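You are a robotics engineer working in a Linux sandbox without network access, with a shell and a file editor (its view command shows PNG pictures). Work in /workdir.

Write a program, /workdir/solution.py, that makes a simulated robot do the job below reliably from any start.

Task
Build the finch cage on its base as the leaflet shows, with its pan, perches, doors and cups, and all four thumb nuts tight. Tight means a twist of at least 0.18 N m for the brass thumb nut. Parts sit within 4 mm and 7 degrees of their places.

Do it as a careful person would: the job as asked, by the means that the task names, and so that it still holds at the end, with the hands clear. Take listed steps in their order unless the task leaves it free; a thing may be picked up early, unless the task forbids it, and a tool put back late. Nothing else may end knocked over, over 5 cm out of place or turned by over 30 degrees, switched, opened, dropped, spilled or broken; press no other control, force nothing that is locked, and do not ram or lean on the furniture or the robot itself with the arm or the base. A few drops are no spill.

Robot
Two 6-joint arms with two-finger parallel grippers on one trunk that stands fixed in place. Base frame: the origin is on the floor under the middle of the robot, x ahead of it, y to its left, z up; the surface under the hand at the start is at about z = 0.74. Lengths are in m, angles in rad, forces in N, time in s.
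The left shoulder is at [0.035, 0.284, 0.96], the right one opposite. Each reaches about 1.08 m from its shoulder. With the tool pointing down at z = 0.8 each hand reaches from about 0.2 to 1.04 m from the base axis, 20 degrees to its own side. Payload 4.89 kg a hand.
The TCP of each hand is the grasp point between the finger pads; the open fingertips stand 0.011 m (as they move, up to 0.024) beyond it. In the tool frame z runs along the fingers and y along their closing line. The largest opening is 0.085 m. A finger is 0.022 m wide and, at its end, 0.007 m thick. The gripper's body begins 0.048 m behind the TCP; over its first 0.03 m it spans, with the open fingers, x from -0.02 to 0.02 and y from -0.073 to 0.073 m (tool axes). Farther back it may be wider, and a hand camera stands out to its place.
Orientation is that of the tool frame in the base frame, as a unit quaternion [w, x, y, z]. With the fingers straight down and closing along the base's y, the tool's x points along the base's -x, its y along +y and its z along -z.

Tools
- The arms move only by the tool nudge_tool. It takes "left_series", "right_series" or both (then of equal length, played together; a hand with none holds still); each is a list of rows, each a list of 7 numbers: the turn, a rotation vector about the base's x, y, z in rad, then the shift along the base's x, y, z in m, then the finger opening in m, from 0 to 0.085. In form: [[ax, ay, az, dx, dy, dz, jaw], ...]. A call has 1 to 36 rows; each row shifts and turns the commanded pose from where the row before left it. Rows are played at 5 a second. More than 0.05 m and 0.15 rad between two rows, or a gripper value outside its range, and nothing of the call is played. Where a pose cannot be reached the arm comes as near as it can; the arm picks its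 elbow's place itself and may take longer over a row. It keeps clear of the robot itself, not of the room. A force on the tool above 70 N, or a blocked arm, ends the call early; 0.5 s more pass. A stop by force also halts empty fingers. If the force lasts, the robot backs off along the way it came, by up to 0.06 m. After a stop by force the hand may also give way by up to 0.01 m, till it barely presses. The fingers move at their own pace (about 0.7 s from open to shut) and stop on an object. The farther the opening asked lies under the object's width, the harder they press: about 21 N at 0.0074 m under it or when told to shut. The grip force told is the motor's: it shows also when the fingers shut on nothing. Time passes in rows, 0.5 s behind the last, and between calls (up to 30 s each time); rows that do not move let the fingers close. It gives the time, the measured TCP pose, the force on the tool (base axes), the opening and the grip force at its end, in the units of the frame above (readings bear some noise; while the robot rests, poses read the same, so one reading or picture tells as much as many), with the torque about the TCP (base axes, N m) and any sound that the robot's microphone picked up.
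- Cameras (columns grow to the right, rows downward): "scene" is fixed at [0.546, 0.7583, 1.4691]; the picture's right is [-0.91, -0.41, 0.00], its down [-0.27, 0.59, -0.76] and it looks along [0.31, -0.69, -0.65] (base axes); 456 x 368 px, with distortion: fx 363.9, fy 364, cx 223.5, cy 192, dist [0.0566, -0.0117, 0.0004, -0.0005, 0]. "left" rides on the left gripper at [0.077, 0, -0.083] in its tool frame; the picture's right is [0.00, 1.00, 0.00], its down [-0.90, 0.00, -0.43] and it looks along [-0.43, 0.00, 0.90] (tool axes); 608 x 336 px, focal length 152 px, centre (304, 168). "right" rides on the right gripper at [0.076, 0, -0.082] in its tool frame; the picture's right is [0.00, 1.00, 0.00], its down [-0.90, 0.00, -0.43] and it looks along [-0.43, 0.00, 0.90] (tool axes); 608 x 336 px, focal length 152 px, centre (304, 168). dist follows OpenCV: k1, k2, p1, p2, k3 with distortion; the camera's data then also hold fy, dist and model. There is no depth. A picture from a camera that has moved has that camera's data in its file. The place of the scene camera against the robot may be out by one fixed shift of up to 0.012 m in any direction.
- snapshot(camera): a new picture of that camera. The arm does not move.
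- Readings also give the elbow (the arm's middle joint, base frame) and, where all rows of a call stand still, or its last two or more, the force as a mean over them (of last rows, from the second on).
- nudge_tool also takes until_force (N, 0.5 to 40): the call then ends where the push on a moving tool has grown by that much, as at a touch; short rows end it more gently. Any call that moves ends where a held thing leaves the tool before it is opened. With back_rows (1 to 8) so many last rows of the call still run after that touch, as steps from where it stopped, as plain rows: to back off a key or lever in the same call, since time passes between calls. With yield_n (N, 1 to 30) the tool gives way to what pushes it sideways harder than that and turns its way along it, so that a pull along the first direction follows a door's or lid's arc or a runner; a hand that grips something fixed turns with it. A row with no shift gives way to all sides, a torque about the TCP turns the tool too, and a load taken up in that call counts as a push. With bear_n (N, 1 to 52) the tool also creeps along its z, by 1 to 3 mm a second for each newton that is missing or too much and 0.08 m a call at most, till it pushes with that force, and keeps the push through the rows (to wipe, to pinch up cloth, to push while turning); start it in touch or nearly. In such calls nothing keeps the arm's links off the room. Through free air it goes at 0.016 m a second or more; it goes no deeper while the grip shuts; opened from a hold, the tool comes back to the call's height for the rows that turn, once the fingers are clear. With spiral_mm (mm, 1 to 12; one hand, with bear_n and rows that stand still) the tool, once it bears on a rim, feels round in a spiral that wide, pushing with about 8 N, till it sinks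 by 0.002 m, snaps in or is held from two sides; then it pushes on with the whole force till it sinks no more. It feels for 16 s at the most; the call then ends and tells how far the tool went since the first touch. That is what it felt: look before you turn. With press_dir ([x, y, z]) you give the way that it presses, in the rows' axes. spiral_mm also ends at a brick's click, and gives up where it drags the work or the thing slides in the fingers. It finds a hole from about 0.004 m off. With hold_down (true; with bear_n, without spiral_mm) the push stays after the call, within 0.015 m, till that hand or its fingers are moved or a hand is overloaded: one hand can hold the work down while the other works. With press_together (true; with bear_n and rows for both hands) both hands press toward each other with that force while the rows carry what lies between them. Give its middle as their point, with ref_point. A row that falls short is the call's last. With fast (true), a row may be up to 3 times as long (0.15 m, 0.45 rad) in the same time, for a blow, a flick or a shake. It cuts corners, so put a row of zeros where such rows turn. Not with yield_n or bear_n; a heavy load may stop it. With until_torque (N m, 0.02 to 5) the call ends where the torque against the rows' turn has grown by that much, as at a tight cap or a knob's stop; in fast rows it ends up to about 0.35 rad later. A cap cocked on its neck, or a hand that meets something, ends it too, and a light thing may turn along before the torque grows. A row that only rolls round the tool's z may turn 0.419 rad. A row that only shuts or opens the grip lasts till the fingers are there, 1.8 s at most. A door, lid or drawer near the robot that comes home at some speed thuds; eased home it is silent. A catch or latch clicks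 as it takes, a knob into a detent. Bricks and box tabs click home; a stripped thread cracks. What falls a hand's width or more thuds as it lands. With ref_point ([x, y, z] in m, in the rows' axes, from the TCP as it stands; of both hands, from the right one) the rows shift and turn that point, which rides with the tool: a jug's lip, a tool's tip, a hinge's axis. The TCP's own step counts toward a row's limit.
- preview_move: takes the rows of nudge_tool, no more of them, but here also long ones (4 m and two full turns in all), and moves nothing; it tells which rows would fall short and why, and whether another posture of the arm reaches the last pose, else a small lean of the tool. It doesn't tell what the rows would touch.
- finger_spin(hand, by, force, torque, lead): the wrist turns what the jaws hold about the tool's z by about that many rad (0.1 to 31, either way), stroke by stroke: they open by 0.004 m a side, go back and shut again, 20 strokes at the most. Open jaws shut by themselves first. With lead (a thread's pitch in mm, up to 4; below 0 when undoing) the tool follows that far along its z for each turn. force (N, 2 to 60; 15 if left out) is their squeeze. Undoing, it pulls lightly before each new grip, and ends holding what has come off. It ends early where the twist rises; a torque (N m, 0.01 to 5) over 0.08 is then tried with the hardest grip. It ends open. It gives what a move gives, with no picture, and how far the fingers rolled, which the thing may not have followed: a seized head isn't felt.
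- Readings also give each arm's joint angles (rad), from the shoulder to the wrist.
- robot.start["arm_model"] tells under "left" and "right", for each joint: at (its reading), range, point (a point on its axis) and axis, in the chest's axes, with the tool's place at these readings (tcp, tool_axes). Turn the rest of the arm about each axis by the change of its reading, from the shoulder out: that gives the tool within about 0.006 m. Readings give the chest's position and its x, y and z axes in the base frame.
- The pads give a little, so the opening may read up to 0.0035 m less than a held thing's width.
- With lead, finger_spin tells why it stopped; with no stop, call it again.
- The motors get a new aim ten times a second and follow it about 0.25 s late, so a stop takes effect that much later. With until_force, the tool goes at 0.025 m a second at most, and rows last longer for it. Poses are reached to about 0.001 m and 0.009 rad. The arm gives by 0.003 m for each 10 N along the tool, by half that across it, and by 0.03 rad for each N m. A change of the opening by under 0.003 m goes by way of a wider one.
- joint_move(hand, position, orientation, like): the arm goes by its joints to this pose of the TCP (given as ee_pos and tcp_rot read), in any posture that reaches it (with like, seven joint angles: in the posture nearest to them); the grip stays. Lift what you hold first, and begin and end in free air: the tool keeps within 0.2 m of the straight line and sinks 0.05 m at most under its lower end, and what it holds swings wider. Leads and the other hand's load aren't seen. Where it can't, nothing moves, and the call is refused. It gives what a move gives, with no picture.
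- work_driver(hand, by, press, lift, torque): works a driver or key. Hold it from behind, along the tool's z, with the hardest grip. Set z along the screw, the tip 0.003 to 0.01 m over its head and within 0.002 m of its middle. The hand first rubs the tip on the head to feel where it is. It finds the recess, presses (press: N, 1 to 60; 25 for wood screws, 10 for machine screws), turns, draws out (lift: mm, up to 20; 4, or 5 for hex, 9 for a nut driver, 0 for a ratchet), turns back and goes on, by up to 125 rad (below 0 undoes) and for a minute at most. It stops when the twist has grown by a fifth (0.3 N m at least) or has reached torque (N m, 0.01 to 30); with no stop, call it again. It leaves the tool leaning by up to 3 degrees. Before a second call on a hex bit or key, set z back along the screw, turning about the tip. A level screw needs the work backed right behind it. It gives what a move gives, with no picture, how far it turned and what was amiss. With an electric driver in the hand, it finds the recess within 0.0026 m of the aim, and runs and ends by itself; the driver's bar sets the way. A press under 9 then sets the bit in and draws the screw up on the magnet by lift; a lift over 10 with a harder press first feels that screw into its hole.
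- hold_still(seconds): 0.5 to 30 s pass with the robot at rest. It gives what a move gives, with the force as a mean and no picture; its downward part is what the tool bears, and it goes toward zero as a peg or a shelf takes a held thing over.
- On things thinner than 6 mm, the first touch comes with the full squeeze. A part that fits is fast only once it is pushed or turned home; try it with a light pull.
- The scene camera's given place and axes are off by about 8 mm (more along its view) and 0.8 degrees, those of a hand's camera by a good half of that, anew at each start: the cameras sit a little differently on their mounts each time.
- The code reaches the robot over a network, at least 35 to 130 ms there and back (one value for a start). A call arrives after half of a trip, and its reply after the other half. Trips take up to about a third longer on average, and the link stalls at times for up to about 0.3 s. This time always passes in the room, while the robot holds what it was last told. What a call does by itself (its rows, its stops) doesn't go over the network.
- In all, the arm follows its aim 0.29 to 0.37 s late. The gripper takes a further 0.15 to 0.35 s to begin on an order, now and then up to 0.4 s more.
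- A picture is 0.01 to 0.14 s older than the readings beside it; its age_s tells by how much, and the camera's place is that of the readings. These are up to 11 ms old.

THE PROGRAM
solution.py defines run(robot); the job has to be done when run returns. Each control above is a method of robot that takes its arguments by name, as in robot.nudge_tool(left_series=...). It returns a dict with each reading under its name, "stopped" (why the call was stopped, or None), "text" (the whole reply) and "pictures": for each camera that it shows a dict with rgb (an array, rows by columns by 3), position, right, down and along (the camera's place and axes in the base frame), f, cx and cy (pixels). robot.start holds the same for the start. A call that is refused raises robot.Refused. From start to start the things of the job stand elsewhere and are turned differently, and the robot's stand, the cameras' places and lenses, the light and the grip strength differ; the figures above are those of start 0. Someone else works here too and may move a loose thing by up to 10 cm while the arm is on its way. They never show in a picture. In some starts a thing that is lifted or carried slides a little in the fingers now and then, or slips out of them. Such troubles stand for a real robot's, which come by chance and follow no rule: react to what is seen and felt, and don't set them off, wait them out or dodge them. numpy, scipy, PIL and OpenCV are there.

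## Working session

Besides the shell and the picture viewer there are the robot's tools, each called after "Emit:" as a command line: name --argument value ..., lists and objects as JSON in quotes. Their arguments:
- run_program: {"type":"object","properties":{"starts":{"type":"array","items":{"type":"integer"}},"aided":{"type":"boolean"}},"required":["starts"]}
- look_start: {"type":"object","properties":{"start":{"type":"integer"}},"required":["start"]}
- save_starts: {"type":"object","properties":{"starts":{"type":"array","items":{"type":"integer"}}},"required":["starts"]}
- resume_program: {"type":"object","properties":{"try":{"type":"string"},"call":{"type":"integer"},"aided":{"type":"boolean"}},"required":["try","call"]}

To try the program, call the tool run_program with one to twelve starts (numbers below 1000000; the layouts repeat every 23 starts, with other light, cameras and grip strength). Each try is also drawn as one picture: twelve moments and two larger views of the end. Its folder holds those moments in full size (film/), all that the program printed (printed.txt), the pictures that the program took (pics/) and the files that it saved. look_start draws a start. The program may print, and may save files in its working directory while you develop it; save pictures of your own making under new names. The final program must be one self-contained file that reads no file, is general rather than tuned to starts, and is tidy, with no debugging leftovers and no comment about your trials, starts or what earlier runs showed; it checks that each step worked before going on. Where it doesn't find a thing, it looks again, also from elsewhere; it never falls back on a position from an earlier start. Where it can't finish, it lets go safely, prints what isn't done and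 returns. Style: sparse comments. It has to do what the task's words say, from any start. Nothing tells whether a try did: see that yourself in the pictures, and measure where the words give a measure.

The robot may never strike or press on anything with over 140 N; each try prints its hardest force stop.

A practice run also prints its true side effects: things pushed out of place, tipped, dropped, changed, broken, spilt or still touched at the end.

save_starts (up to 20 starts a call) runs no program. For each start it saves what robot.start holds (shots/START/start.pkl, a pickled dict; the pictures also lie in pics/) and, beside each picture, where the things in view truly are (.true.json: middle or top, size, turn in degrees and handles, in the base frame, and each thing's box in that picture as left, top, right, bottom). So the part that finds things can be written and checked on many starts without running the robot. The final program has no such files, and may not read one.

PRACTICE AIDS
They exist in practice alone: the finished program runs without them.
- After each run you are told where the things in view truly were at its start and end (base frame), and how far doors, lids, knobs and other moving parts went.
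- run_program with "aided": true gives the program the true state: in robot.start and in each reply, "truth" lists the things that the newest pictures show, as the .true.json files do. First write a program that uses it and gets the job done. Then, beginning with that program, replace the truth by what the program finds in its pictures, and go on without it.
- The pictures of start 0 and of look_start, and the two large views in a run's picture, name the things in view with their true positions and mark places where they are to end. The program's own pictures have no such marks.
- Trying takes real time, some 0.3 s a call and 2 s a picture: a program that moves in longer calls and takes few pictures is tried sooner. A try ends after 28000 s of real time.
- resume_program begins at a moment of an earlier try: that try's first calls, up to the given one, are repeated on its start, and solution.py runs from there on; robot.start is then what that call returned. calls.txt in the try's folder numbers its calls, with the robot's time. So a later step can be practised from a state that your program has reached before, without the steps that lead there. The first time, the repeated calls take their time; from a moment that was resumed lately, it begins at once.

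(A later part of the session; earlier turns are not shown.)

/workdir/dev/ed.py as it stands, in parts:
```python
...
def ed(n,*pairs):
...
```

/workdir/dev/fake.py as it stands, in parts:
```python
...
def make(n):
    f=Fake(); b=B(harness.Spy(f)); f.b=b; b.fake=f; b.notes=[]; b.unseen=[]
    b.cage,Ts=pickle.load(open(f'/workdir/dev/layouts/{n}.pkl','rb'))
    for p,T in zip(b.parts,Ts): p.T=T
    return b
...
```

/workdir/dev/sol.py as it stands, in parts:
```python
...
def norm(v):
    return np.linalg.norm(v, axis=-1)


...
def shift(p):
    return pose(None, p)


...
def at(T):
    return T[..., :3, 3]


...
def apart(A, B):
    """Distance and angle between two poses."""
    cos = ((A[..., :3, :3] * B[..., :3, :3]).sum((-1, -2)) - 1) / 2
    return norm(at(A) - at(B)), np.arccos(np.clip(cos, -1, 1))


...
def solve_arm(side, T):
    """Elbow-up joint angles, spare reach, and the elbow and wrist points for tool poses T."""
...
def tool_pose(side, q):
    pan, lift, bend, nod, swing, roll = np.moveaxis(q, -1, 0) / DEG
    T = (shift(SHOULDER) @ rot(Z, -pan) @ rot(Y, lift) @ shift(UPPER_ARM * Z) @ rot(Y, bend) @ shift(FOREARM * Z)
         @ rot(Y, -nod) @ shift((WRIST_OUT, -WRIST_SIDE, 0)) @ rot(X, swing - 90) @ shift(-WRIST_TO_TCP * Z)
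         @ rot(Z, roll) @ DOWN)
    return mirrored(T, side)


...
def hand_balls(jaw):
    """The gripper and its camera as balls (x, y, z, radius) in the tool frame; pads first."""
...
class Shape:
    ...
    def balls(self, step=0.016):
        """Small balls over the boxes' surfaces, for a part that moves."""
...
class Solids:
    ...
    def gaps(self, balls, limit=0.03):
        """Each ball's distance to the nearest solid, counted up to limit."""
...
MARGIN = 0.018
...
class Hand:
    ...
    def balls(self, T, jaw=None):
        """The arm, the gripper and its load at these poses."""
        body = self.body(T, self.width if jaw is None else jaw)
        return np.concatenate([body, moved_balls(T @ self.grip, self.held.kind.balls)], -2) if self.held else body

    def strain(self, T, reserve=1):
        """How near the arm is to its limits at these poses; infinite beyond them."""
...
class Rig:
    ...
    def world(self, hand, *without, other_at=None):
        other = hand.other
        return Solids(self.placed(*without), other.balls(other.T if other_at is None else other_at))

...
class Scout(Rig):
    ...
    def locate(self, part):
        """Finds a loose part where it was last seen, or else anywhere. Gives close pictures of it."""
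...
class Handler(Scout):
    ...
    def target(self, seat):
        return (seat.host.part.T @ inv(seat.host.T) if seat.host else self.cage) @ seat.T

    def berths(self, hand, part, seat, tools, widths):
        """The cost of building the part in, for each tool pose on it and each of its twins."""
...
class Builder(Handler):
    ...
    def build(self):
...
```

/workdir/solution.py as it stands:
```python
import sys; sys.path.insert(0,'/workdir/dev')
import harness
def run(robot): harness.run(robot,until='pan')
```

```bash
cd /workdir && cat src/80_build.py dev/harness.py dev/fake.py dev/build.py dev/ed.py; cat /tmp/t.py
```

```text
# ---------------------------------------------------------------- building

PROBES = np.array([(0, 0)] + [(r * np.cos(a * DEG), r * np.sin(a * DEG)) for r, angles in (
    (1, (0, 180, 90, 270)), (1.7, (45, 225, 135, 315)), (2.2, (0, 180, 90, 270))) for a in angles])
PITCH = 0.001
SNUG, TIGHT = 0.2, 0.28
SWEEP_STEP = 8


class Builder(Handler):
    def __init__(self, robot):
        super().__init__(robot)
        self.steps = leaflet()
        self.seats = sum(self.steps, [])

    def build(self):
        for step in self.steps:
            patience = 4 + 2 * len(step)
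            while seats := [seat for seat in step if not seat.done]:
                checkpoint(self, seats)  #D
                try:
                    self.add(seats)
                except Trouble as trouble:
                    log("TROUBLE", trouble)  #D
                    patience -= 1
                    if not patience:
                        raise
                    print(f"Trying again: {trouble}.")

    def add(self, seats):
        """Fills one of these seats."""
        seat = next((seat for seat in seats if seat.part), None)
        if seat is None:
            hand = next((hand for hand in self.hands if hand.held), None) or self.pick_up(seats)
            for _ in range(3):
                costs = [self.berths(hand, hand.held, seat, inv(hand.grip)[None], np.array([hand.width]))[0]
                         for seat in seats]
                if hand.firm and np.isfinite(costs).any():
                    break
                hand = self.hand_over(hand, seats)
            else:
                raise Trouble(f"no good grip on the {hand.held.kind.name}")
            k, twin = np.unravel_index(np.argmin(costs + 0.5 * np.arange(len(seats))[:, None]), np.shape(costs))
            seat = seats[k]
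            self.put_in(hand, seat, seat.kind.twins[twin])
        if seat.kind is NUT:
            self.tighten(seat)
        self.check(seat)
        seat.done = True

    def put_in(self, hand, seat, twin):
        part, R = hand.held, self.cage[:3, :3]
        way = R @ seat.way
        across = np.array([np.cross(way, R[:, 1]), R[:, 1]])

        def home():
            return self.target(seat) @ twin @ inv(hand.grip)

        def to_go():
            return (at(home()) - at(hand.T)) @ way

        def take_measure():
            views = self.snap_both()
            self.measure(hand, views)
            if seat.host:
                self.refit(seat.host.part, views)

        log("put", seat.name, hand.name, "tool z", home()[:3, 2], "x", home()[:3, 0])  #D
        hover = shift(R @ seat.hover)
        self.park(hand.other)
        self.go(hand, hover @ home())
        self.watch(hand, [home(), backed(home(), APPROACH), shift(-seat.run / 2 * way) @ home()])
        take_measure()
        if np.isinf(self.berths(hand, part, seat, (twin @ inv(hand.grip))[None], np.array([hand.width]))[0, 0]):
            raise Trouble(f"the {part.kind.name} has shifted in the fingers")
        for k, probe in enumerate(PROBES):
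            aside = seat.slop * probe @ across
            mouth = shift(aside - (seat.run + 0.004) * way) @ home()
            if k == 0:
                self.feel(hand, mouth, 3, 0.005)
            self.creep(hand, mouth)
            self.feel(hand, shift((seat.catch + 0.007) * way) @ mouth, 3, 0.002)
            log("probe", k, (seat.run - to_go()) * 1e3)  #D
            if to_go() < seat.run - seat.catch:
                for force in (4, 7, 10):
                    if to_go() > 0.0015:
                        self.feel(hand, shift(aside * (seat.run > 0.005) / 2 + 0.003 * way) @ home(), force, 0.005)
                log("left", to_go() * 1e3)  #D
                if to_go() < 0.0025:
                    break
            self.slide(hand, shift((to_go() - seat.run - 0.005) * way) @ hand.T, 0.01, yield_n=30)
            if k % 2 == 0:
                take_measure()
        else:
            self.slide(hand, hover @ home())
            raise Trouble(f"the {seat.name} would not go in")
        if seat.kind is NUT:
            self.play(hand, self.sweep(hand, seat, inv(self.target(seat)) @ hand.T[None], True)[1:], until_torque=SNUG)
        part.T, part.built, seat.part = self.target(seat), True, part
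        self.let_go(hand)

    def refit(self, part, views):
        pivot = shift(part.kind.centre(part.T))
        score, part.T = fit(views, part.kind, part.T, self.placed(part), 0.8 * part.kind.play, pivot, 3)
        return score

    def check(self, seat):
        part, target = seat.part, self.target(seat)
        score = self.refit(part, self.snap_both())
        log("check", seat.name, score, (part.kind.centre(part.T) - part.kind.centre(target)) * 1e3, rotvec(part.T @ inv(target)) / DEG)  #D
        part.T = target

    def sweep(self, hand, seat, tools, from_here=False):
        """The longest clockwise swing about the nut's stud that one of these tool poses on it allows."""
        T = self.target(seat) @ rot(Z, -np.arange(0, 360, SWEEP_STEP)) @ tools[:, None]
        opening = NUT.grips["width"][0] + RELEASE
        world = self.world(hand, seat.part, other_at=None if from_here else hand.other.rest)
        free = hand.effort([(T, opening), (shift(0.02 * Z) @ T, opening)], world) < 2.5
        joints = solve_arm(hand.side, T)[0]
        joined = free & np.roll(free, -1, 1) & (abs(np.roll(joints, -1, 1) - joints).max(-1) < 0.45)
        steps = sum(np.cumprod([np.roll(joined, -k, 1) for k in range(T.shape[1] - 1)], 0))
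        k, first = (0, 0) if from_here else np.unravel_index(steps.argmax(), steps.shape)
        return np.roll(T[k], -first, 0)[:max(steps[k, first], 1) + 1]

    def tighten(self, seat):
        """Runs the nut down its stud stroke by stroke, then twists it tight."""
        width, top = NUT.grips["width"][0], at(seat.part.T)[2]
        seat.T = shift((*at(seat.T)[:2], ROOF_TOP * MM))
        tools = mm(0, 0, 1.2) @ NUT.grips["tool"][::2]
        sweep, hand = max(((self.sweep(h, seat, tools), h) for h in self.hands), key=lambda s: len(s[0]))
        height = top - at(self.target(seat))[2]
        log("sweep", hand.name, len(sweep), sweep[0, :3, 2])  #D
        self.park(hand.other)
        self.go(hand, shift((height + 0.022) * Z) @ sweep[0], width + RELEASE)
        self.feel(hand, shift(height * Z) @ sweep[0], 4, 0.005)
        sink = np.arange(len(sweep)) * SWEEP_STEP / 360 * PITCH
        try:
            while height > -4 * PITCH:
                stroke = shift(np.maximum(height - sink, 0)[:, None] * Z) @ sweep
                self.set_jaw(hand, width - SQUEEZE)
                if not feels_like(hand.width, width):
                    part, seat.part = seat.part, None
                    part.T, part.built, part.fell_from = None, False, at(part.T)
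                    raise Trouble(f"the {seat.name} has left its stud")
                snug = self.play(hand, stroke[:0:-3][::-1], fast=True, until_torque=SNUG)
                reached = apart(stroke, hand.T)[1].argmin()
                height -= max(sink[reached], 0.1 * PITCH)
                back = shift(max(height, 0) * Z) @ sweep[:reached + 1:3][::-1]
                self.play(hand, [hand.T, *back], width + RELEASE, fast=True)
                if snug and self.twist_tight(hand, back[-1], at(seat.part.T), width):
                    log("tight at", height * 1e3)  #D
                    seat.part.T = self.target(seat)
                    return
            raise Trouble(f"the {seat.name} does not get tight")
        finally:
            self.set_jaw(hand, width + RELEASE)
            self.slide(hand, shift(0.025 * Z) @ hand.T, 0.012)

    def twist_tight(self, hand, start, stud, width):
        self.creep(hand, start)
        self.set_jaw(hand, width - SQUEEZE)
        for torque in (TIGHT, SNUG + 0.02):
            before = hand.T
            stopped = self.play(hand, about(stud, rot(Z, -np.arange(1.5, 21, 1.5))) @ hand.T, until_torque=torque)
            log("twist", torque, stopped, apart(before, hand.T)[1] / DEG)  #D
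        if stopped and apart(before, hand.T)[1] < 6 * DEG:
            return True
        self.play(hand, [hand.T, *between(hand.T, start, ROW_STEP, ROW_SWING)], width + RELEASE)
        return False

    def withdraw(self):
        for hand in sorted(self.hands, key=lambda hand: hand.held is None):
            try:
                if hand.held:
                    self.set_down(hand)
                self.park(hand)
            except Trouble as trouble:
                print(f"While withdrawing: {trouble}.")


def run(robot):
    builder = Builder(robot)
    try:
        builder.survey()
        builder.build()
    except Trouble as trouble:
        print(f"Giving up: {trouble}.")
    builder.withdraw()
    missing = [seat.name for seat in builder.seats if not seat.done]
    print("Not done: " + ", ".join(missing) + "." if missing else "The cage is built and its nuts are tight.")
# development wrapper: logging, checkpoints, resume
import build,sol,pickle,glob,time,os,traceback
from sol import *
cv2.setNumThreads(1)
F=None; NOW=[0.0]; CALLS=[0]; QUIET=False
def fmt(a):
    if isinstance(a,(float,np.floating)): return f'{a:.2f}'
    if isinstance(a,np.ndarray): return fmt(float(a)) if a.ndim==0 else '['+' '.join(f'{v:.1f}' for v in a.ravel())+']'
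    return str(a)
def log(*a): print(f'{CALLS[0]}',*map(fmt,a),file=F,flush=True)
def log_move(s,h,path,rep,opt):
    if QUIET: return
    C=s.cage if s.cage is not None else np.eye(4)
    extra=[l[:160] for l in rep.get('text','').split('\n') if l and not l.startswith(('left_','right_','chest','time_s','left joints','right joints','stopped'))]
    st=rep['stopped']; st='' if not st else 'F!' if 'force on the tool changed' in st else 'T!' if 'torque grew' in st else 'STOP '+st[:200]
    log('  mv',f"{NOW[0]:.0f}s",h.name[0],len(path)-1,''.join(k[0]+k[-5]+str(v) for k,v in opt.items() if k!='yield_n'),at(inv(C)@h.T)*1e3,'e',(at(h.T)-at(path[-1]))*1e3,apart(h.T,path[-1])[1]/DEG,'F',h.force,f'w{h.width*1e3:.1f}',st,*['NOTE '+e for e in extra])
def show(s,kind,score,T): return '-' if T is None else f"{score:.2f}{(kind.centre(inv(s.cage)@T)*1e3).round().astype(int).tolist()}t{np.arccos(min(1,T[2,2]))/DEG:.0f}".replace(' ','')
def show_grip(s,g,T): return f"at{fmt(at(g['held'])*1e3)} z{fmt(g['held'][:3,2])} skew{apart(g['tool'],g['held'])[1]/DEG:.0f} open{g['opening']*1e3:.0f} world z{fmt((T@g['tool'])[:3,2])} x{fmt((T@g['tool'])[:3,0])}"
class Enough(BaseException): pass
UNTIL=[None]
def state(b):
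    P=b.parts; ix=lambda p: None if p is None else P.index(p)
    return dict(calls=CALLS[0],cage=b.cage,parts=[{k:v for k,v in vars(p).items() if k!='kind'} for p in P],seats=[(ix(s.part),s.done) for s in b.seats],
        hands=[(h.jaw,h.lens.mount,h.lens.board,ix(h.held),h.grip,h.thickness,h.firm) for h in b.hands])
def restore(b,d):
    P=b.parts; b.cage=d['cage']; b.unseen=[]; CALLS[0]=d['calls']
    for p,v in zip(P,d['parts']): vars(p).update(v)
    for s,(i,done) in zip(b.seats,d['seats']): s.part=None if i is None else P[i]; s.done=done
    for h,v in zip(b.hands,d['hands']): h.jaw,h.lens.mount,h.lens.board,i,h.grip,h.thickness,h.firm=v; h.held=None if i is None else P[i]
CK={}
def key(b): return (round(NOW[0],1),*np.r_[at(b.hands[0].T),at(b.hands[1].T)].round(3))
def checkpoint(b,seats):
    log('==',seats[0].name,f'{NOW[0]:.0f}s cpu{time.process_time():.0f}')
    if not QUIET:
        CK[CALLS[0]]=(key(b),state(b)); pickle.dump(CK,open('ck.pkl','wb'))
    if UNTIL[0] and UNTIL[0] in seats[0].name: raise Enough
for n in ('log','log_move','show','show_grip','checkpoint'): setattr(sol,n,globals()[n])
class Spy:
    def __init__(s,r): s.r=r; s.start=dict(r.start); s.Refused=r.Refused
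    def __getattr__(s,n):
        def call(**kw):
            CALLS[0]+=1; rep=getattr(s.r,n)(**kw); NOW[0]=rep.get('time_s',NOW[0])
            if rep.get('truth'): print(CALLS[0],[(t['name'],t.get('centre'),t.get('yaw'),t.get('tilt')) for t in rep['truth']],file=open('truth.txt','a'))
            return rep
        return call
def run(robot,until=None,resume=None,then=None):
    global F
    F=open('log.txt','w'); UNTIL[0]=until; robot=Spy(robot)
    if resume and 'left_ee_pos' not in robot.start: robot.start=robot.hold_still(seconds=0.5); extra=1
    else: extra=0
    b=Builder(robot)
    try:
        try:
            if resume: restore(b,pickle.load(open(f'/workdir/runs/{resume[0]}/ck.pkl','rb'))[resume[1]][1]); CALLS[0]+=extra
            else: b.survey()
            if then: then(b)
            else: b.build()
        except Trouble as t: log('GIVEUP',t)
        b.withdraw()
    except Enough: pass
    except Exception: log('CRASH',traceback.format_exc())
    import resource
    log('END',f'{NOW[0]:.0f}s cpu{time.process_time():.0f} mem{resource.getrusage(0).ru_maxrss//1024}','missing',[s.name for s in b.seats if not s.done][:2])
# kinematic test of the planner: python3 fake.py layout.. 
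from off import *
import harness,traceback
from harness import log
import sol
class Fake:
    Refused=RuntimeError
    def __init__(s):
        s.start=dict(pickle.load(open('/workdir/shots/0/start.pkl','rb'))); s.t=0; s.state=dict(s.start); s.b=None; s.turned=0
    def nudge_tool(s,**kw):
        for h in SIDES:
            if h+'_series' in kw:
                w,x,y,z=s.state[h+'_tcp_rot']; T=pose(Rotation.from_quat([x,y,z,w]).as_matrix(),s.state[h+'_ee_pos']); stop=None
                for r in kw[h+'_series']:
                    k=3 if kw.get('fast') else 1
                    assert norm(r[:3])<=.15*k and norm(r[3:6])<=.05*k,r
                    s.t+=.2
                    if 'until_torque' in kw:
                        s.turned+=norm(r[:3])
                        if s.turned>6.1*2*np.pi: stop='torque grew'; break
                    T=pose((turn(r[:3])@T)[:3,:3],at(T)+r[3:6])
                hand=[x for x in s.b.hands if x.name==h][0]
                q=Rotation.from_matrix(T[:3,:3]).as_quat(); s.state[h+'_tcp_rot']=[q[3],*q[:3]]; s.state[h+'_ee_pos']=at(T)
                W=[w for w in WIDTHS if abs(max(0,w-SQUEEZE)-r[6])<1e-6]
                s.state[h+'_width']=r[6] if not W else hand.thickness if hand.held else s.want if s.want in W else W[0]
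        s.t+=.7
        return dict(s.state,stopped=stop,time_s=s.t)
WIDTHS=sorted({float(w) for k in KIT for w in k.grips['width']})
class B(Builder):
    def snap(s,h): return type('V',(),dict(T=h.T@CAMERA))
    def locate(s,p):
        if p.T is None:
            if p.fell_from is None: raise Trouble('unknown')
            p.T=s.lastT; p.fell_from=None
        v=s.look(p.kind.points(p.T),2)
        if len(v)<2: s.notes.append('fewviews '+p.kind.name)
        return v
    def confirm(s,*a): pass
    def measure(s,*a): pass
    def refit(s,*a): return 1
    def check(s,*a): pass
    def let_go(s,h): s.lastT=h.T@h.grip; super().let_go(h)
    def close_on(s,h,p,T,g): s.fake.want=float(g['width']); s.fake.turned=0; super().close_on(h,p,T,g)
    def hand_over(s,g,seats): s.notes.append('HO:'+g.held.kind.name); return super().hand_over(g,seats)
    def aim(s,*a):
        r=super().aim(*a)
        if r is None: s.notes.append('noaim')
        return r
    def add(s,seats):
        try: super().add(seats)
        except Trouble as t:
            if os.environ.get('DBG'): raise KeyError(s)
            s.notes.append(f'[{seats[0].name}: {t}]'); raise
def make(n):
    f=Fake(); b=B(harness.Spy(f)); f.b=b; b.fake=f; b.notes=[]; b.unseen=[]
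    b.cage,Ts=pickle.load(open(f'/workdir/dev/layouts/{n}.pkl','rb'))
    for p,T in zip(b.parts,Ts): p.T=T
    return b
def skip(b,seats):
    for h in b.hands: h.held=None
    for s in seats:
        if not s.part: s.part=[p for p in b.parts if p.kind is s.kind and not p.built][0]
        s.part.T=b.target(s); s.part.built=s.done=True
sol.print=lambda *a:None
harness.QUIET=True
if __name__=='__main__':
  only=[a for a in sys.argv[1:] if not a.isdigit()]
  for n in [a for a in sys.argv[1:] if a.isdigit()]:
    harness.F=open(f'/tmp/fake{n}.log','w'); b=make(n); t=time.time(); allseats=b.seats
    for g in list(b.steps):
        b.seats=g; b.steps=[g]; kind=g[0].kind
        if not only or any(o in kind.name for o in only):
            try: b.build()
            except Trouble: b.notes.append('FAILED '+kind.name)
        skip(b,b.seats)
    print(n,f'cpu{time.time()-t:.0f} sim{b.fake.t:.0f}',*[k+(f'x{c}' if (c:=len(list(g)))>1 else '') for k,g in itertools.groupby(b.notes)],flush=True)
import glob,sys,os,re
os.environ.setdefault('OMP_NUM_THREADS','1');os.environ.setdefault('OPENBLAS_NUM_THREADS','1')
src=''.join(open(f).read() for f in sorted(glob.glob('/workdir/src/[0-9]*.py')))
if src!=open('/workdir/dev/sol.py').read():
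    open(f'/workdir/dev/sol.{os.getpid()}','w').write(src); os.replace(f'/workdir/dev/sol.{os.getpid()}','/workdir/dev/sol.py')
if __name__=='__main__' and 'final' in sys.argv:
    open('/workdir/solution.py','w').write(''.join(l for l in src.splitlines(True) if not l.rstrip().endswith('#D')))
if __name__=='__main__' and 'dev' in sys.argv:
    open('/workdir/solution.py','w').write("import sys; sys.path.insert(0,'/workdir/dev')\nimport harness\ndef run(robot): harness.run(robot,"+' '.join(sys.argv[2:])+")\n")
import glob
def ed(n,*pairs):
    f=glob.glob(f'/workdir/src/{n}_*.py')[0]; s=open(f).read()
    for p in pairs:
        if len(p)==2:
            assert s.count(p[0])>=1,('missing',p[0][:60]); assert s.count(p[0])==1,('many',p[0][:60]); s=s.replace(p[0],p[1])
        else:
            a=s.index(p[0]); b=s.index(p[1],a+1) if p[1] else len(s); s=s[:a]+p[2]+s[b:]
    open(f,'w').write(s)
from fake import *
import sol
os.environ['DBG']='1'
orig=sol.route
def spy(hand,goal,jaw,world,random):
    r=orig(hand,goal,jaw,world,random)
    if r is None:
        E=np.array([hand.T,goal]); g=world.gaps(hand.balls(E,jaw)); print('NOROUTE',traceback.extract_stack()[-3].name,hand.name,(at(E)-at(b.cage))*1e3,solve_arm(hand.side,E)[0],hand.strain(E,0),g.min(1)*1e3,g.argmin(1),(at(hand.other.T)-at(b.cage))*1e3,sep=' ')
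    return r
sol.route=spy
harness.F=open('/dev/null','w')
for n in LAY:
    b=make(n)
    try: b.build(); print(n,'ok',b.notes)
    except KeyError as e: print(n,e.__context__,[s.name for s in b.seats if not s.done][0])
```

View /workdir/start0/pics/000_scene.png

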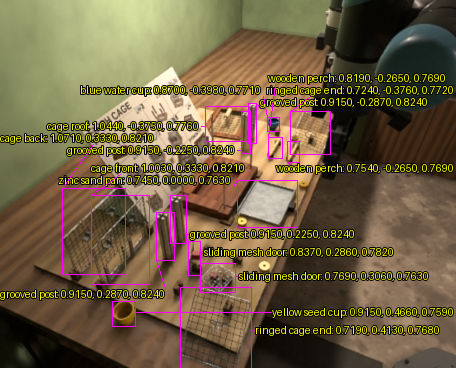

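```bash
cd /workdir/dev && cat off.py && (echo "LAY=(1,)"; cat /tmp/t.py)|python3 - 2>&1 | tail -20
```

```text
# offline helpers
import build,json,glob,os,sys,time,pickle
from sol import *
cv2.setNumThreads(1)
np.set_printoptions(precision=2,suppress=True,linewidth=200)
def loadpic(f):
    d=json.load(open(f[:-4]+'.json'));d['rgb']=cv2.imread(f)[...,::-1].copy();return d
def load(f,lens,jaw=0.085):
    d=loadpic(f);h='left' if 'left' in os.path.basename(f) else 'right'
    tool=pose(np.array([d[k] for k in ('right','down','along')]).T,d['position'])@inv(CAMERA);v=View(d,lens[h],gripper_balls(tool,jaw));v.hand=h;v.tool=tool;v.name=os.path.basename(f).split('_')[0];return v
def views(run,ids=None,mount=None,lens=None,jaw=0.085):
    if lens is None:
        lens={h:Lens() for h in SIDES}
        for h in SIDES:
            if mount: lens[h].mount=mount[h]
    fs=[f for f in sorted(glob.glob(f'/workdir/runs/{run}/pics/*.png'),key=lambda f:(int(os.path.basename(f).split('_')[0]),f)) if 'scene' not in f and (ids is None or int(os.path.basename(f).split('_')[0]) in ids)]
    return [load(f,lens,jaw) for f in fs]
def draw(v,items,s=3,placed=(),crop=None,gain=1,pad=15):
    im=cv2.resize(v.rgb[...,::-1],None,fx=s,fy=s,interpolation=cv2.INTER_CUBIC);U=[]
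    if gain!=1: im=(255*(im/255.)**(1/gain)).astype(np.uint8)
    for k,(sh,T) in enumerate(items):
        m=shown(v,sh,T,placed)
        if not len(m):continue
        uv=trace(v,m,inv(v.T)@T)[0];U.append(uv)
        for u in uv: cv2.circle(im,tuple(((u+.5)*s*4-2).round().astype(int).tolist()),4,[(0,255,0),(255,0,255),(255,255,0)][k%3],-1,cv2.LINE_AA,2)
    if crop=='auto':
        if not U: return im[:10,:10]
        U=np.vstack(U);crop=[*np.maximum(U.min(0)-pad,0),*(U.max(0)+pad)]
    if crop is not None: x0,y0,x1,y1=[int(c*s) for c in crop];im=im[y0:y1,x0:x1]
    im=im[::-1,::-1].copy();cv2.putText(im,str(getattr(v,'name','')),(3,14),0,0.5,(0,255,255),1);return im
def save(rows,f='/tmp/a.png'):
    def pad(i,h,w): return cv2.copyMakeBorder(i,0,h-i.shape[0],0,w-i.shape[1],0)
    rows=[np.hstack([pad(i,max(j.shape[0] for j in r),i.shape[1]+4) for i in r]) for r in rows]
    cv2.imwrite(f,np.vstack([pad(r,r.shape[0]+4,max(j.shape[1] for j in rows)) for r in rows]))
def flow(ims,f='/tmp/a.png',W=1850):
    rows=[[]]
    for i in ims:
        if rows[-1] and sum(j.shape[1] for j in rows[-1])+i.shape[1]>W: rows.append([])
        rows[-1].append(i)
    save(rows,f)
def rect(v,T,r1,r2,s=5,g=10,gain=1,ax=(X,Y)):
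    a,b=np.meshgrid(np.arange(r1[0],r1[1],1/s),np.arange(r2[1],r2[0],-1/s))
    uv=v.project(carry(T,(a[...,None]*ax[0]+b[...,None]*ax[1])*MM)).astype(np.float32);im=cv2.remap(v.rgb[...,::-1],uv[...,0],uv[...,1],cv2.INTER_CUBIC)
    im=(255*(im/255.)**(1/gain)).astype(np.uint8)
    for x in range(int(np.ceil(r1[0]/g))*g,r1[1],g):
        U=int((x-r1[0])*s)
        if x%(2*g)==0 or s*g>45:cv2.putText(im,str(x),(U-10,12),0,0.4,(0,255,0),1)
        for y in range(int(np.ceil(r2[0]/g))*g,r2[1],g):
            V=int((r2[1]-y)*s);cv2.drawMarker(im,(U,V),(0,255,0),cv2.MARKER_CROSS,4);cv2.putText(im,str(y),(0,V+4),0,0.4,(0,255,0),1)
    return im
def trueC(n):
    c=[x for x in truth(n) if 'pan' in x['name']][0]['centre']; return np.array([c[0]+.165,c[1],.752])
def truth(n):
    import alltruth; return alltruth.truth(n%23)
def prep(run,n=None):
    V=views(run)[:n]; f=f'/tmp/cal_{run}.pkl'
    if os.path.exists(f):
        C,M=pickle.load(open(f,'rb'))
        for v in V: v.lens.mount=M[v.hand]
    else:
        C,s=find_base(V[:4],np.random.default_rng(0)); C=calibrate(V[:4],C,1,(8,6,4,3,2)); C=calibrate(V,C,.6,(5,3,2)); C=calibrate(V,C,.3,(2,1.5))
        pickle.dump((C,{v.hand:v.lens.mount for v in V}),open(f,'wb'))
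    learn_board_colour(V,C); return V,C
NOROUTE <genexpr> right [[-117.31   99.9   166.86]
 [   0.13 -224.97  118.14]] [[ 0.75  1.07  1.05  3.03  2.2   0.43]
 [ 0.37  0.99  1.3   3.09  2.25 -0.56]] [0.09 0.08] [18.86 23.75] [ 0 25] [-240.61  279.76  309.33]
NOROUTE <genexpr> right [[-117.31   99.9   166.86]
 [ -51.19 -328.52  109.82]] [[0.75 1.07 1.05 3.03 2.2  0.43]
 [0.2  0.99 1.69 3.9  1.99 1.23]] [0.09 0.06] [18.86 24.36] [ 0 10] [-240.61  279.76  309.33]
NOROUTE <genexpr> right [[-117.31   99.9   166.86]
 [ -73.33 -320.46  139.14]] [[0.75 1.07 1.05 3.03 2.2  0.43]
 [0.2  0.76 1.8  3.5  1.92 1.36]] [0.09 0.05] [18.86 30.  ] [0 0] [-240.61  279.76  309.33]
NOROUTE go right [[-117.31   99.9   166.86]
 [-240.61 -480.24  309.33]] [[ 0.75  1.07  1.05  3.03  2.2   0.43]
 [-0.19  0.02  1.85  2.13  1.52 -0.19]] [0.09 0.05] [18.86 30.  ] [0 0] [-240.61  279.76  309.33]
NOROUTE go right [[-117.31   99.9   166.86]
 [-240.61 -480.24  309.33]] [[ 0.75  1.07  1.05  3.03  2.2   0.43]
 [-0.19  0.02  1.85  2.13  1.52 -0.19]] [0.09 0.05] [18.86 30.  ] [0 0] [-240.61  279.76  309.33]
1 the right hand has no free way front right post
```

```bash
cd /workdir/dev && cat > /tmp/t2.py <<'E'
from fake import *
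import sol
os.environ['DBG']='1'
harness.F=open('/dev/null','w')
b=make(1)
try: b.build()
except KeyError: pass
h=b.hands[1]; w=b.world(h)
a,c=solve_arm(h.side,np.array([h.T,h.rest]))[0]
P=tool_pose(h.side,np.linspace(a,c,12))
print(at(P[0])-at(h.T), apart(P[0],h.T))
g=w.gaps(h.balls(P,h.jaw)); print(g.min(1)*1e3,g.argmin(1),h.strain(P,0))
P=shift(np.linspace(0,.18,7)[:,None]*Z)@h.T
g=w.gaps(h.balls(P,h.jaw)); print(g.min(1)*1e3,g.argmin(1),h.strain(P,0))
print(h.T, len(hand_balls(0.02)))
E
python3 - < /tmp/t2.py
```

```text
[0. 0. 0.] (np.float64(3.521787733787174e-16), np.float64(0.0))
[18.86 26.74 27.03 29.72 30.   30.   30.   30.   30.   30.   30.   30.  ] [ 0 11 69 25  0  0  0  0  0  0  0  0] [0.09 0.08 0.07 0.07 0.06 0.06 0.05 0.05 0.05 0.05 0.05 0.05]
[ 18.86  17.29  11.     4.93  -0.77  -5.96 -10.5 ] [ 0 69 69 69 69 69 69] [0.09 0.09 0.09 0.09 0.09 0.09 0.1 ]
[[-0.5  -0.    0.87  0.74]
 [-0.    1.    0.    0.2 ]
 [-0.87  0.   -0.5   0.92]
 [ 0.    0.    0.    1.  ]] 69
```

```bash
cd /workdir/runs/015_start23 && ls . film | head -40; head -30 log.txt
```

```text
.:
calls.txt
ck.pkl
film
film.png
log.txt
pics
printed.txt
solution.py
truth.txt

film:
00_0s.png
01_8s.png
02_15s.png
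03_20s.png
04_27s.png
05_33s.png
06_45s.png
07_50s.png
08_57s.png
09_63s.png
10_70s.png
11_70s.png
3   mv 2s l 5  [758.2 220.6 1091.2] e [-1.8 0.6 1.2] 0.17 F [0.1 0.5 -0.4] w85.0 
5   mv 4s r 7  [760.9 -217.9 1089.0] e [0.9 2.1 -1.0] 0.08 F [0.5 1.0 0.2] w85.0 
6 base 0.80 [908.2 2.9 751.2]
7   mv 8s r 6  [-289.0 -385.0 310.6] e [-0.5 -2.3 1.8] 0.24 F [0.1 -0.7 -0.2] w85.0 
8   mv 10s l 5  [-141.5 198.7 176.0] e [1.5 -1.3 -1.0] 0.27 F [-0.8 1.1 0.5] w85.0 
10   mv 13s l 10  [-111.3 131.6 209.8] e [0.3 0.7 -0.6] 0.30 F [0.1 -0.1 1.1] w85.0 
12   mv 15s l 6  [-90.0 -20.0 211.6] e [-1.5 -0.3 0.9] 0.21 F [-0.3 -0.2 0.2] w85.0 
14   mv 18s l 12  [-115.6 -61.2 223.0] e [1.3 0.6 0.2] 0.38 F [-0.1 -0.5 0.1] w85.0 
16   mv 20s l 6  [-33.7 112.6 242.4] e [2.0 -0.4 0.4] 0.30 F [0.6 -0.8 0.2] w85.0 
18   mv 25s l 19  [14.0 181.9 251.9] e [-1.4 0.2 -1.3] 0.15 F [-0.6 -0.1 -0.3] w85.0 
20   mv 27s l 9  [129.6 289.4 256.3] e [-1.1 -0.6 0.2] 0.27 F [-0.4 0.0 0.3] w85.0 
22   mv 30s l 6  [86.6 480.1 222.0] e [1.8 0.1 -0.3] 0.36 F [0.5 -0.1 0.3] w85.0 
24   mv 32s l 5  [-47.9 431.0 194.3] e [-1.9 1.0 0.3] 0.33 F [0.6 -0.4 -0.6] w85.0 
26   mv 33s l 4  [-156.6 501.1 184.2] e [1.4 1.1 2.2] 0.22 F [0.2 0.4 -0.2] w85.0 
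28   mv 36s l 11  [-157.8 405.3 195.0] e [-1.2 -0.6 -2.0] 0.31 F [-1.1 -0.2 -0.1] w85.0 
30   mv 40s l 12  [-288.2 377.1 309.4] e [-0.2 -0.2 0.6] 0.37 F [0.0 -0.5 -0.1] w85.0 
31   mv 42s r 8  [-143.3 -200.3 176.6] e [-0.3 -0.3 -0.4] 0.29 F [-0.1 1.3 0.1] w85.0 
33   mv 45s r 10  [-112.5 -130.7 211.2] e [-0.9 0.3 0.8] 0.41 F [-0.6 -0.4 -0.4] w85.0 
35   mv 47s r 7  [-87.5 21.2 209.2] e [1.1 1.6 -1.5] 0.36 F [0.0 -0.4 0.3] w85.0 
37   mv 50s r 12  [-117.5 60.0 223.1] e [-0.7 -1.8 0.3] 0.15 F [-0.7 0.5 0.0] w85.0 
39   mv 52s r 6  [-36.0 -112.2 242.0] e [-0.2 0.8 -0.0] 0.29 F [0.1 0.4 0.0] w85.0 
41   mv 57s r 19  [15.9 -181.1 253.3] e [0.6 0.7 0.1] 0.40 F [-1.0 -0.9 0.2] w85.0 
43   mv 60s r 9  [130.8 -290.4 254.7] e [0.1 -0.4 -1.5] 0.27 F [0.4 0.2 0.1] w85.0 
45   mv 63s r 6  [84.7 -480.2 221.9] e [-0.1 -0.2 -0.4] 0.44 F [-0.4 0.0 0.7] w85.0 
47   mv 66s r 5  [-46.4 -429.0 195.8] e [-0.4 1.0 1.8] 0.28 F [0.6 -0.1 -0.5] w85.0 
49   mv 67s r 4  [-159.0 -501.0 180.3] e [-1.0 -1.0 -1.7] 0.14 F [0.5 -1.0 0.8] w85.0 
51   mv 70s r 11  [-155.0 -406.7 197.9] e [1.6 -0.9 0.9] 0.27 F [0.1 -0.4 0.1] w85.0 
52 cage [909.8 0.0 751.1] [0.0 -0.3 1.1] 0.82
52 stock pan 0.78[-165,0,12]t0 0.53[232,363,11]t1
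52 stock post 0.72[5,-287,72]t0 0.71[5,-225,72]t0 0.69[5,225,72]t1 0.66[5,287,72]t0 0.43[177,353,10]t90
```

View /workdir/runs/015_start23/film/06_45s.png

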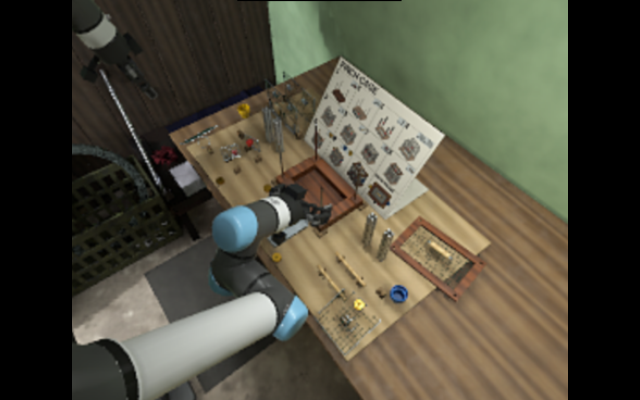

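```bash
cd /workdir/dev && python3 - <<'E'
from ed import ed
ed(50,("0.24, 0.22, 0.9, 0]])","0.18, 0.22, 0.9, 0]])"),
("def route(hand, goal, jaw, world, random):","def route(hand, goal, jaw, world, random, margin=MARGIN):"),
("world.gaps(near_ends, MARGIN)","world.gaps(near_ends, margin)"),
("moved).min(1), MARGIN)","moved).min(1), margin)"),
("world.gaps(balls, MARGIN) >= needed","world.gaps(balls, margin) >= needed"),
("""        if after[0] < 0:
            return None
""","""        if after[0] < 0:
            break
"""),
("""itertools.pairwise(chain)])
    return None
""","""itertools.pairwise(chain)])
    return route(hand, goal, jaw, world, random, MARGIN / 2) if margin == MARGIN else None
"""))
E
(python3 fake.py 1 9 17 & python3 fake.py 14 18 21 22; wait) 2>&1 | cut -c1-600; grep -v "  mv" /tmp/fake1.log | cut -c1-200 | head -70
```

```text
1 cpu15 sim1150 HO:end HO:doorx2
9 cpu15 sim1148 HO:end HO:doorx2
17 cpu16 sim1076 HO:doorx2 [front right thumb nut: no hand can get at the thumb nut]x8 FAILED thumb nut
14 cpu60 sim1081 HO:doorx2 [yellow cup: unknown]x6 FAILED yellow cup [blue cup: no hand can get at the blue cup]x6 FAILED blue cup
18 cpu13 sim1123 HO:doorx2
21 cpu14 sim1149 HO:end HO:doorx2
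22 cpu53 sim1115 HO:doorx2 [blue cup: no hand can get at the blue cup]x6 FAILED blue cup
0 == pan 0s cpu1
3 pick pan left 0.51 at[-21.4 0.0 28.6] z[0.3 0.0 -1.0] skew0 open38 world z[0.3 -0.0 -1.0] x[-1.0 -0.0 -0.3]
7 put pan left tool z [0.3 0.0 -1.0] x [-1.0 -0.0 -0.3]
11 probe 0 13.00
12 left -3.00
14 == rear left post 29s cpu1
17 pick post left 1.00 at[6.6 0.0 117.9] z[-0.6 0.0 -0.8] skew0 open34 world z[-0.0 0.6 -0.8] x[-0.0 0.8 0.6]
21 put rear right post left tool z [0.6 0.0 -0.8] x [0.8 0.0 0.6]
25 probe 0 19.00
26 left -3.00
28 == rear left post 74s cpu2
31 pick post left 1.06 at[3.5 0.0 119.7] z[-0.3 0.0 -0.9] skew0 open34 world z[0.3 -0.0 -0.9] x[-0.9 0.0 -0.3]
35 put rear left post left tool z [0.3 0.0 -0.9] x [-0.9 -0.0 -0.3]
39 probe 0 19.00
40 left -3.00
42 == front left post 117s cpu3
45 pick post right 0.86 at[8.9 0.0 115.2] z[-0.9 0.0 -0.5] skew0 open34 world z[0.9 0.0 -0.5] x[-0.5 0.0 -0.9]
49 put front left post right tool z [0.9 0.0 -0.5] x [-0.5 -0.0 -0.9]
53 probe 0 19.00
54 left -3.00
56 == front right post 156s cpu4
59 pick post right 0.66 at[7.9 0.0 116.6] z[-0.8 0.0 -0.6] skew0 open34 world z[0.8 0.0 -0.6] x[-0.6 -0.0 -0.8]
63 put front right post right tool z [0.8 0.0 -0.6] x [-0.6 -0.0 -0.8]
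67 probe 0 19.00
68 left -3.00
70 == back 197s cpu5
73 pick back left 0.91 at[-44.5 -23.8 110.8] z[0.0 0.5 -0.9] skew0 open35 world z[0.5 0.0 -0.9] x[-0.9 0.0 -0.5]
77 put back left tool z [0.5 0.0 -0.9] x [-0.9 -0.0 -0.5]
81 probe 0 13.00
82 left -3.00
84 == front 237s cpu6
87 pick front left 0.44 at[0.0 24.8 51.7] z[0.0 -0.6 -0.8] skew0 open50 world z[0.6 -0.0 -0.8] x[-0.8 0.0 -0.6]
91 put front left tool z [0.6 0.0 -0.8] x [-0.8 -0.0 -0.6]
95 probe 0 13.00
96 left -3.00
98 == left end 275s cpu6
101 pick end left 4.33 at[9.5 0.0 150.0] z[-0.7 0.0 -0.7] skew36 open21 world z[-0.4 0.5 -0.7] x[-0.2 -0.8 -0.5]
105 put right end left tool z [0.7 0.0 -0.7] x [-0.7 -0.0 -0.7]
109 probe 0 13.00
110 left -3.00
112 == left end 317s cpu7
115 pick end right 5.41 at[63.7 0.0 74.1] z[-0.9 0.0 -0.4] skew0 open21 world z[0.7 0.6 -0.4] x[0.7 -0.7 0.3]
119 meet [-222.0 -50.8 118.4] [0.7 0.7 -0.1] at[-5.1 0.0 142.7] z[0.4 0.0 -0.9] skew0 open21 world z[0.3 -0.4 -0.9] x[0.7 0.7 -0.1]
121 meet [-222.0 -50.8 118.4] [0.7 0.7 -0.1] at[-5.1 0.0 142.7] z[0.4 0.0 -0.9] skew0 open21 world z[0.3 -0.4 -0.9] x[0.7 0.7 -0.1]
127 put left end left tool z [0.4 0.0 -0.9] x [-0.9 -0.0 -0.4]
131 probe 0 13.00
132 left -3.00
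134 == left perch 390s cpu8
137 pick perch left 0.54 at[2.3 0.0 16.0] z[-0.2 0.0 -1.0] skew0 open24 world z[0.3 -0.2 -1.0] x[0.0 1.0 -0.2]
142 put left perch left tool z [0.2 0.3 -1.0] x [-1.0 0.0 -0.2]
146 probe 0 15.00
147 left -3.00
149 == right perch 428s cpu9
152 pick perch left 0.52 at[-2.3 0.0 16.0] z[0.2 0.0 -1.0] skew0 open24 world z[0.0 -0.2 -1.0] x[0.0 1.0 -0.2]
157 put right perch left tool z [0.2 -0.3 -1.0] x [-1.0 -0.0 -0.2]
161 probe 0 15.00
162 left -3.00
164 == left door 466s cpu11
167 pick door left 5.19 at[0.0 -10.9 30.0] z[0.0 1.0 0.0] skew0 open74 world z[0.0 -0.0 -1.0] x[-0.5 -0.9 0.0]
171 meet [-174.2 9.4 215.5] [-0.1 -0.9 -0.5] at[0.0 30.7 50.7] z[0.0 -0.9 -0.5] skew0 open26 world z[0.3 0.9 0.1] x[0.4 -0.1 -0.9]
173 meet [-174.2 9.4 215.5] [-0.1 -0.9 -0.5] at[0.0 30.7 50.7] z[0.0 -0.9 -0.5] skew0 open26 world z[0.3 0.9 0.1] x[0.4 -0.1 -0.9]
179 put left door right tool z [0.9 0.0 -0.5] x [-0.5 -0.0 -0.9]
183 probe 0 17.00
184 left -3.00
186 == right door 531s cpu12
189 pick door left 5.20 at[0.0 -10.9 30.0] z[0.0 1.0 0.0] skew0 open74 world z[-0.0 -0.0 -1.0] x[-0.8 0.6 -0.0]
193 meet [-170.3 8.2 215.5] [-0.4 -0.8 -0.5] at[0.0 30.7 50.7] z[0.0 -0.9 -0.5] skew0 open26 world z[0.5 0.9 0.0] x[0.0 0.0 -1.0]
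195 meet [-170.3 8.2 215.5] [-0.4 -0.7 -0.5] at[0.0 30.7 50.7] z[0.0 -0.9 -0.5] skew0 open26 world z[0.5 0.9 0.0] x[0.0 0.0 -1.0]
201 put right door right tool z [0.9 0.0 -0.5] x [-0.5 -0.0 -0.9]
205 probe 0 17.00
```

```bash
cd /workdir/dev && python3 - <<'E'
from ed import ed
ed(70,("""            costs[hand][grips["firm"]] = np.min(
                [self.berths(hand, part, seat, firm["held"], firm["width"]).min(1) for seat in seats], 0)
""","""            costs[hand][grips["firm"]] = np.min([self.berths(hand, part, seat, firm["held"], firm["width"]).min(1)
                                                 + FAR_SEAT_COST * k for k, seat in enumerate(seats)], 0)
"""),("RELAY_COST = 5\n","RELAY_COST, FAR_SEAT_COST = 5, 0.8\n"),
("""        views = self.locate(part)
        plan =""","""        views = self.locate(part)
        seats.sort(key=lambda seat: norm(at(part.T) - at(self.target(seat))))
        plan ="""))
ed(80,("costs + 0.5 * np.arange","costs + FAR_SEAT_COST * np.arange"))
E
cd .. && python3 dev/build.py dev "until='perch'"
```

```text
(no output)
```

Emit:
run_program --starts '[0,2,6,8]' --aided true

```text
start 0: the program ran to its end; ended at 1630 s after 1150 calls; force stops 0; side effects: none; picture: runs/016_start0/film.png
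truly, at the start (base frame, m): zinc sand pan middle [0.745, 0.0, 0.763], turned -90.0 degrees; grooved post middle [0.915, 0.225, 0.824], turned -90.0 degrees; grooved post middle [0.915, -0.225, 0.824], turned -90.0 degrees; grooved post middle [0.915, 0.287, 0.824], turned -90.0 degrees; grooved post middle [0.915, -0.287, 0.824], turned -90.0 degrees; cage front middle [1.003, 0.333, 0.821], turned -90.0 degrees; cage back middle [1.071, 0.333, 0.821], turned 90.0 degrees; ringed cage end middle [0.719, 0.413, 0.768], turned 6.0 degrees; yellow seed cup middle [0.915, 0.466, 0.759], turned 16.0 degrees; sliding mesh door middle [0.769, 0.306, 0.763], turned 76.0 degrees; wooden perch middle [0.754, -0.265, 0.769], turned 0.0 degrees; ringed cage end middle [0.724, -0.376, 0.772], turned 3.0 degrees; blue water cup middle [0.87, -0.398, 0.771], turned -101.0 degrees; sliding mesh door middle [0.837, 0.286, 0.782], turned -72.0 degrees; wooden perch middle [0.819, -0.265, 0.769], turned 0.0 degrees; cage roof middle [1.044, -0.375, 0.776], turned -81.0 degrees
truly, at the end (base frame, m): zinc sand pan middle [0.879, -0.001, 0.769], turned -90.0 degrees; grooved post middle [0.715, 0.209, 0.762], turned 165.0 degrees; grooved post middle [0.915, -0.226, 0.824], turned -90.0 degrees; grooved post middle [0.915, 0.286, 0.824], turned -90.0 degrees; grooved post middle [0.915, -0.288, 0.824], turned -90.0 degrees; cage front middle [1.002, 0.332, 0.821], turned -90.0 degrees; cage back middle [1.07, 0.332, 0.82], turned 90.0 degrees; ringed cage end middle [0.72, 0.413, 0.768], turned 7.0 degrees; yellow seed cup middle [0.915, 0.466, 0.759], turned 16.0 degrees; sliding mesh door middle [0.77, 0.305, 0.763], turned 76.0 degrees; wooden perch middle [0.755, -0.266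, 0.769], turned 1.0 degrees; ringed cage end middle [0.724, -0.376, 0.772], turned 4.0 degrees; blue water cup middle [0.87, -0.399, 0.771], turned -101.0 degrees; sliding mesh door middle [0.835, 0.276, 0.765], turned -70.0 degrees; wooden perch middle [0.82, -0.266, 0.769], turned 0.0 degrees; cage roof middle [1.044, -0.376, 0.776], turned -82.0 degrees
Trying again: the pan would not go in.
Trying again: the pan would not go in.
Trying again: the pan would not go in.
Trying again: the rear left post would not go in.
Trying again: the rear left post would not go in.
Trying again: the rear left post would not go in.
Trying again: the rear left post would not go in.
Trying again: the rear left post would not go in.
Trying again: the rear left post would not go in.
Trying again: the fingers did not get hold of the post.

start 2: the program ran to its end; ended at 1169 s after 722 calls; force stops 0; side effects: none; picture: runs/016_start2/film.png
truly, at the start (base frame, m): zinc sand pan middle [0.695, -0.05, 0.763], turned -90.0 degrees; grooved post middle [0.865, 0.175, 0.824], turned -90.0 degrees; grooved post middle [0.865, -0.275, 0.824], turned -90.0 degrees; grooved post middle [0.865, 0.237, 0.824], turned -90.0 degrees; grooved post middle [0.865, -0.337, 0.824], turned -90.0 degrees; cage front middle [0.953, 0.283, 0.821], turned -90.0 degrees; cage back middle [1.021, 0.283, 0.821], turned 90.0 degrees; ringed cage end middle [0.73, 0.342, 0.82], turned -180.0 degrees; yellow seed cup middle [1.071, 0.281, 0.771], turned 76.0 degrees; sliding mesh door middle [0.733, 0.204, 0.763], turned -132.0 degrees; wooden perch middle [0.704, -0.315, 0.769], turned 0.0 degrees; ringed cage end middle [0.778, -0.568, 0.758], turned -4.0 degrees; blue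 water cup middle [0.875, -0.215, 0.771], turned -131.0 degrees; sliding mesh door middle [0.779, 0.389, 0.757], turned 10.0 degrees; wooden perch middle [0.769, -0.315, 0.769], turned 0.0 degrees; cage roof middle [1.062, -0.44, 0.776], turned -141.0 degrees
truly, at the end (base frame, m): zinc sand pan middle [0.831, -0.073, 0.769], turned -90.0 degrees; grooved post middle [0.928, 0.03, 0.854], turned -2.0 degrees; grooved post middle [0.929, -0.171, 0.854], turned 0.0 degrees; grooved post middle [0.799, 0.029, 0.854], turned -87.0 degrees; grooved post middle [0.799, -0.172, 0.854], turned -92.0 degrees; cage front middle [0.792, -0.051, 0.855], turned -87.0 degrees; cage back middle [0.921, -0.07, 0.855], turned 90.0 degrees; ringed cage end middle [0.732, 0.313, 0.822], turned -180.0 degrees; yellow seed cup middle [1.073, 0.261, 0.771], turned 76.0 degrees; sliding mesh door middle [0.735, 0.182, 0.763], turned -131.0 degrees; wooden perch middle [0.71, -0.337, 0.769], turned 0.0 degrees; ringed cage end middle [0.859, -0.18, 0.853], turned -1.0 degrees; blue water cup middle [0.879, -0.236, 0.771], turned -131.0 degrees; sliding mesh door middle [0.779, 0.372, 0.757], turned 9.0 degrees; wooden perch middle [0.775, -0.337, 0.769], turned 0.0 degrees; cage roof middle [1.068, -0.46, 0.776], turned -141.0 degrees
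Trying again: the fingers did not get hold of the front.
Trying again: the front would not go in.
Trying again: the fingers did not get hold of the end.
Trying again: no hand can get at the end.
Trying again: no hand can get at the end.
Trying again: a end is not to be found.
Trying again: no hand can get at the end.
Trying again: no hand can get at the end.
Trying again: no hand can get at the end.

start 6: the program ran to its end; ended at 588 s after 315 calls; force stops 0; side effects: none; picture: runs/016_start6/film.png
truly, at the start (base frame, m): zinc sand pan middle [0.745, -0.05, 0.763], turned -90.0 degrees; grooved post middle [0.915, 0.175, 0.824], turned -90.0 degrees; grooved post middle [0.915, -0.275, 0.824], turned -90.0 degrees; grooved post middle [0.915, 0.237, 0.824], turned -90.0 degrees; grooved post middle [0.915, -0.337, 0.824], turned -90.0 degrees; cage front middle [1.003, 0.283, 0.821], turned -90.0 degrees; cage back middle [1.071, 0.283, 0.821], turned 90.0 degrees; ringed cage end middle [0.806, 0.219, 0.772], turned -139.0 degrees; yellow seed cup middle [0.938, 0.312, 0.771], turned -139.0 degrees; sliding mesh door middle [0.863, 0.227, 0.763], turned 92.0 degrees; wooden perch middle [0.754, -0.315, 0.769], turned 0.0 degrees; ringed cage end middle [0.766, -0.493, 0.76], turned -33.0 degrees; blue water cup middle [0.701, -0.322, 0.771], turned -63.0 degrees; sliding mesh door middle [0.675, 0.204, 0.763], turned -28.0 degrees; wooden perch middle [0.819, -0.315, 0.769], turned 0.0 degrees; cage roof middle [1.068, -0.473, 0.776], turned -70.0 degrees
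truly, at the end (base frame, m): zinc sand pan middle [0.879, -0.05, 0.769], turned -90.0 degrees; grooved post middle [0.975, 0.051, 0.854], turned -2.0 degrees; grooved post middle [0.975, -0.15, 0.854], turned -89.0 degrees; grooved post middle [0.845, 0.05, 0.854], turned -92.0 degrees; grooved post middle [0.845, -0.15, 0.854], turned -89.0 degrees; cage front middle [0.847, -0.05, 0.855], turned -90.0 degrees; cage back middle [0.969, -0.05, 0.855], turned 90.0 degrees; ringed cage end middle [0.911, 0.073, 0.855], turned -179.0 degrees; yellow seed cup middle [0.938, 0.312, 0.771], turned -139.0 degrees; sliding mesh door middle [0.863, 0.227, 0.763], turned 92.0 degrees; wooden perch middle [0.754, -0.315, 0.769], turned 0.0 degrees; ringed cage end middle [0.91, -0.173, 0.855], turned 0.0 degrees; blue water cup middle [0.701, -0.322, 0.771], turned -63.0 degrees; sliding mesh door middle [0.675, 0.204, 0.763], turned -28.0 degrees; wooden perch middle [0.819, -0.315, 0.769], turned 0.0 degrees; cage roof middle [1.068, -0.473, 0.776], turned -70.0 degrees

start 8: the program ran to its end; ended at 689 s after 414 calls; force stops 0; side effects: none; picture: runs/016_start8/film.png
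truly, at the start (base frame, m): zinc sand pan middle [0.695, 0.05, 0.763], turned -90.0 degrees; grooved post middle [0.865, 0.275, 0.824], turned -90.0 degrees; grooved post middle [0.865, -0.175, 0.824], turned -90.0 degrees; grooved post middle [0.865, 0.337, 0.824], turned -90.0 degrees; grooved post middle [0.865, -0.237, 0.824], turned -90.0 degrees; cage front middle [0.953, 0.383, 0.821], turned -90.0 degrees; cage back middle [1.021, 0.383, 0.821], turned 90.0 degrees; ringed cage end middle [0.703, 0.426, 0.773], turned 147.0 degrees; yellow seed cup middle [1.084, 0.412, 0.771], turned 65.0 degrees; sliding mesh door middle [0.634, 0.3, 0.763], turned -42.0 degrees; wooden perch middle [0.704, -0.215, 0.769], turned 0.0 degrees; ringed cage end middle [0.876, -0.466, 0.758], turned 5.0 degrees; blue water cup middle [0.827, -0.302, 0.771], turned -99.0 degrees; sliding mesh door middle [0.649, 0.37, 0.76], turned -28.0 degrees; wooden perch middle [0.769, -0.215, 0.769], turned 0.0 degrees; cage roof middle [1.077, -0.282, 0.776], turned -18.0 degrees
truly, at the end (base frame, m): zinc sand pan middle [0.829, 0.05, 0.769], turned -90.0 degrees; grooved post middle [0.924, 0.15, 0.854], turned -180.0 degrees; grooved post middle [0.925, -0.05, 0.854], turned 90.0 degrees; grooved post middle [0.794, 0.15, 0.854], turned -89.0 degrees; grooved post middle [0.795, -0.05, 0.854], turned -93.0 degrees; cage front middle [0.796, 0.05, 0.855], turned -90.0 degrees; cage back middle [0.918, 0.049, 0.855], turned 90.0 degrees; ringed cage end middle [0.859, 0.172, 0.855], turned 180.0 degrees; yellow seed cup middle [1.084, 0.412, 0.771], turned 65.0 degrees; sliding mesh door middle [0.634, 0.3, 0.763], turned -42.0 degrees; wooden perch middle [0.704, -0.215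, 0.769], turned 0.0 degrees; ringed cage end middle [0.861, -0.074, 0.855], turned 0.0 degrees; blue water cup middle [0.827, -0.302, 0.771], turned -99.0 degrees; sliding mesh door middle [0.649, 0.369, 0.76], turned -28.0 degrees; wooden perch middle [0.769, -0.215, 0.769], turned 0.0 degrees; cage roof middle [1.077, -0.282, 0.776], turned -18.0 degrees
Trying again: the post has shifted in the fingers.
Trying again: the rear right post would not go in.
```

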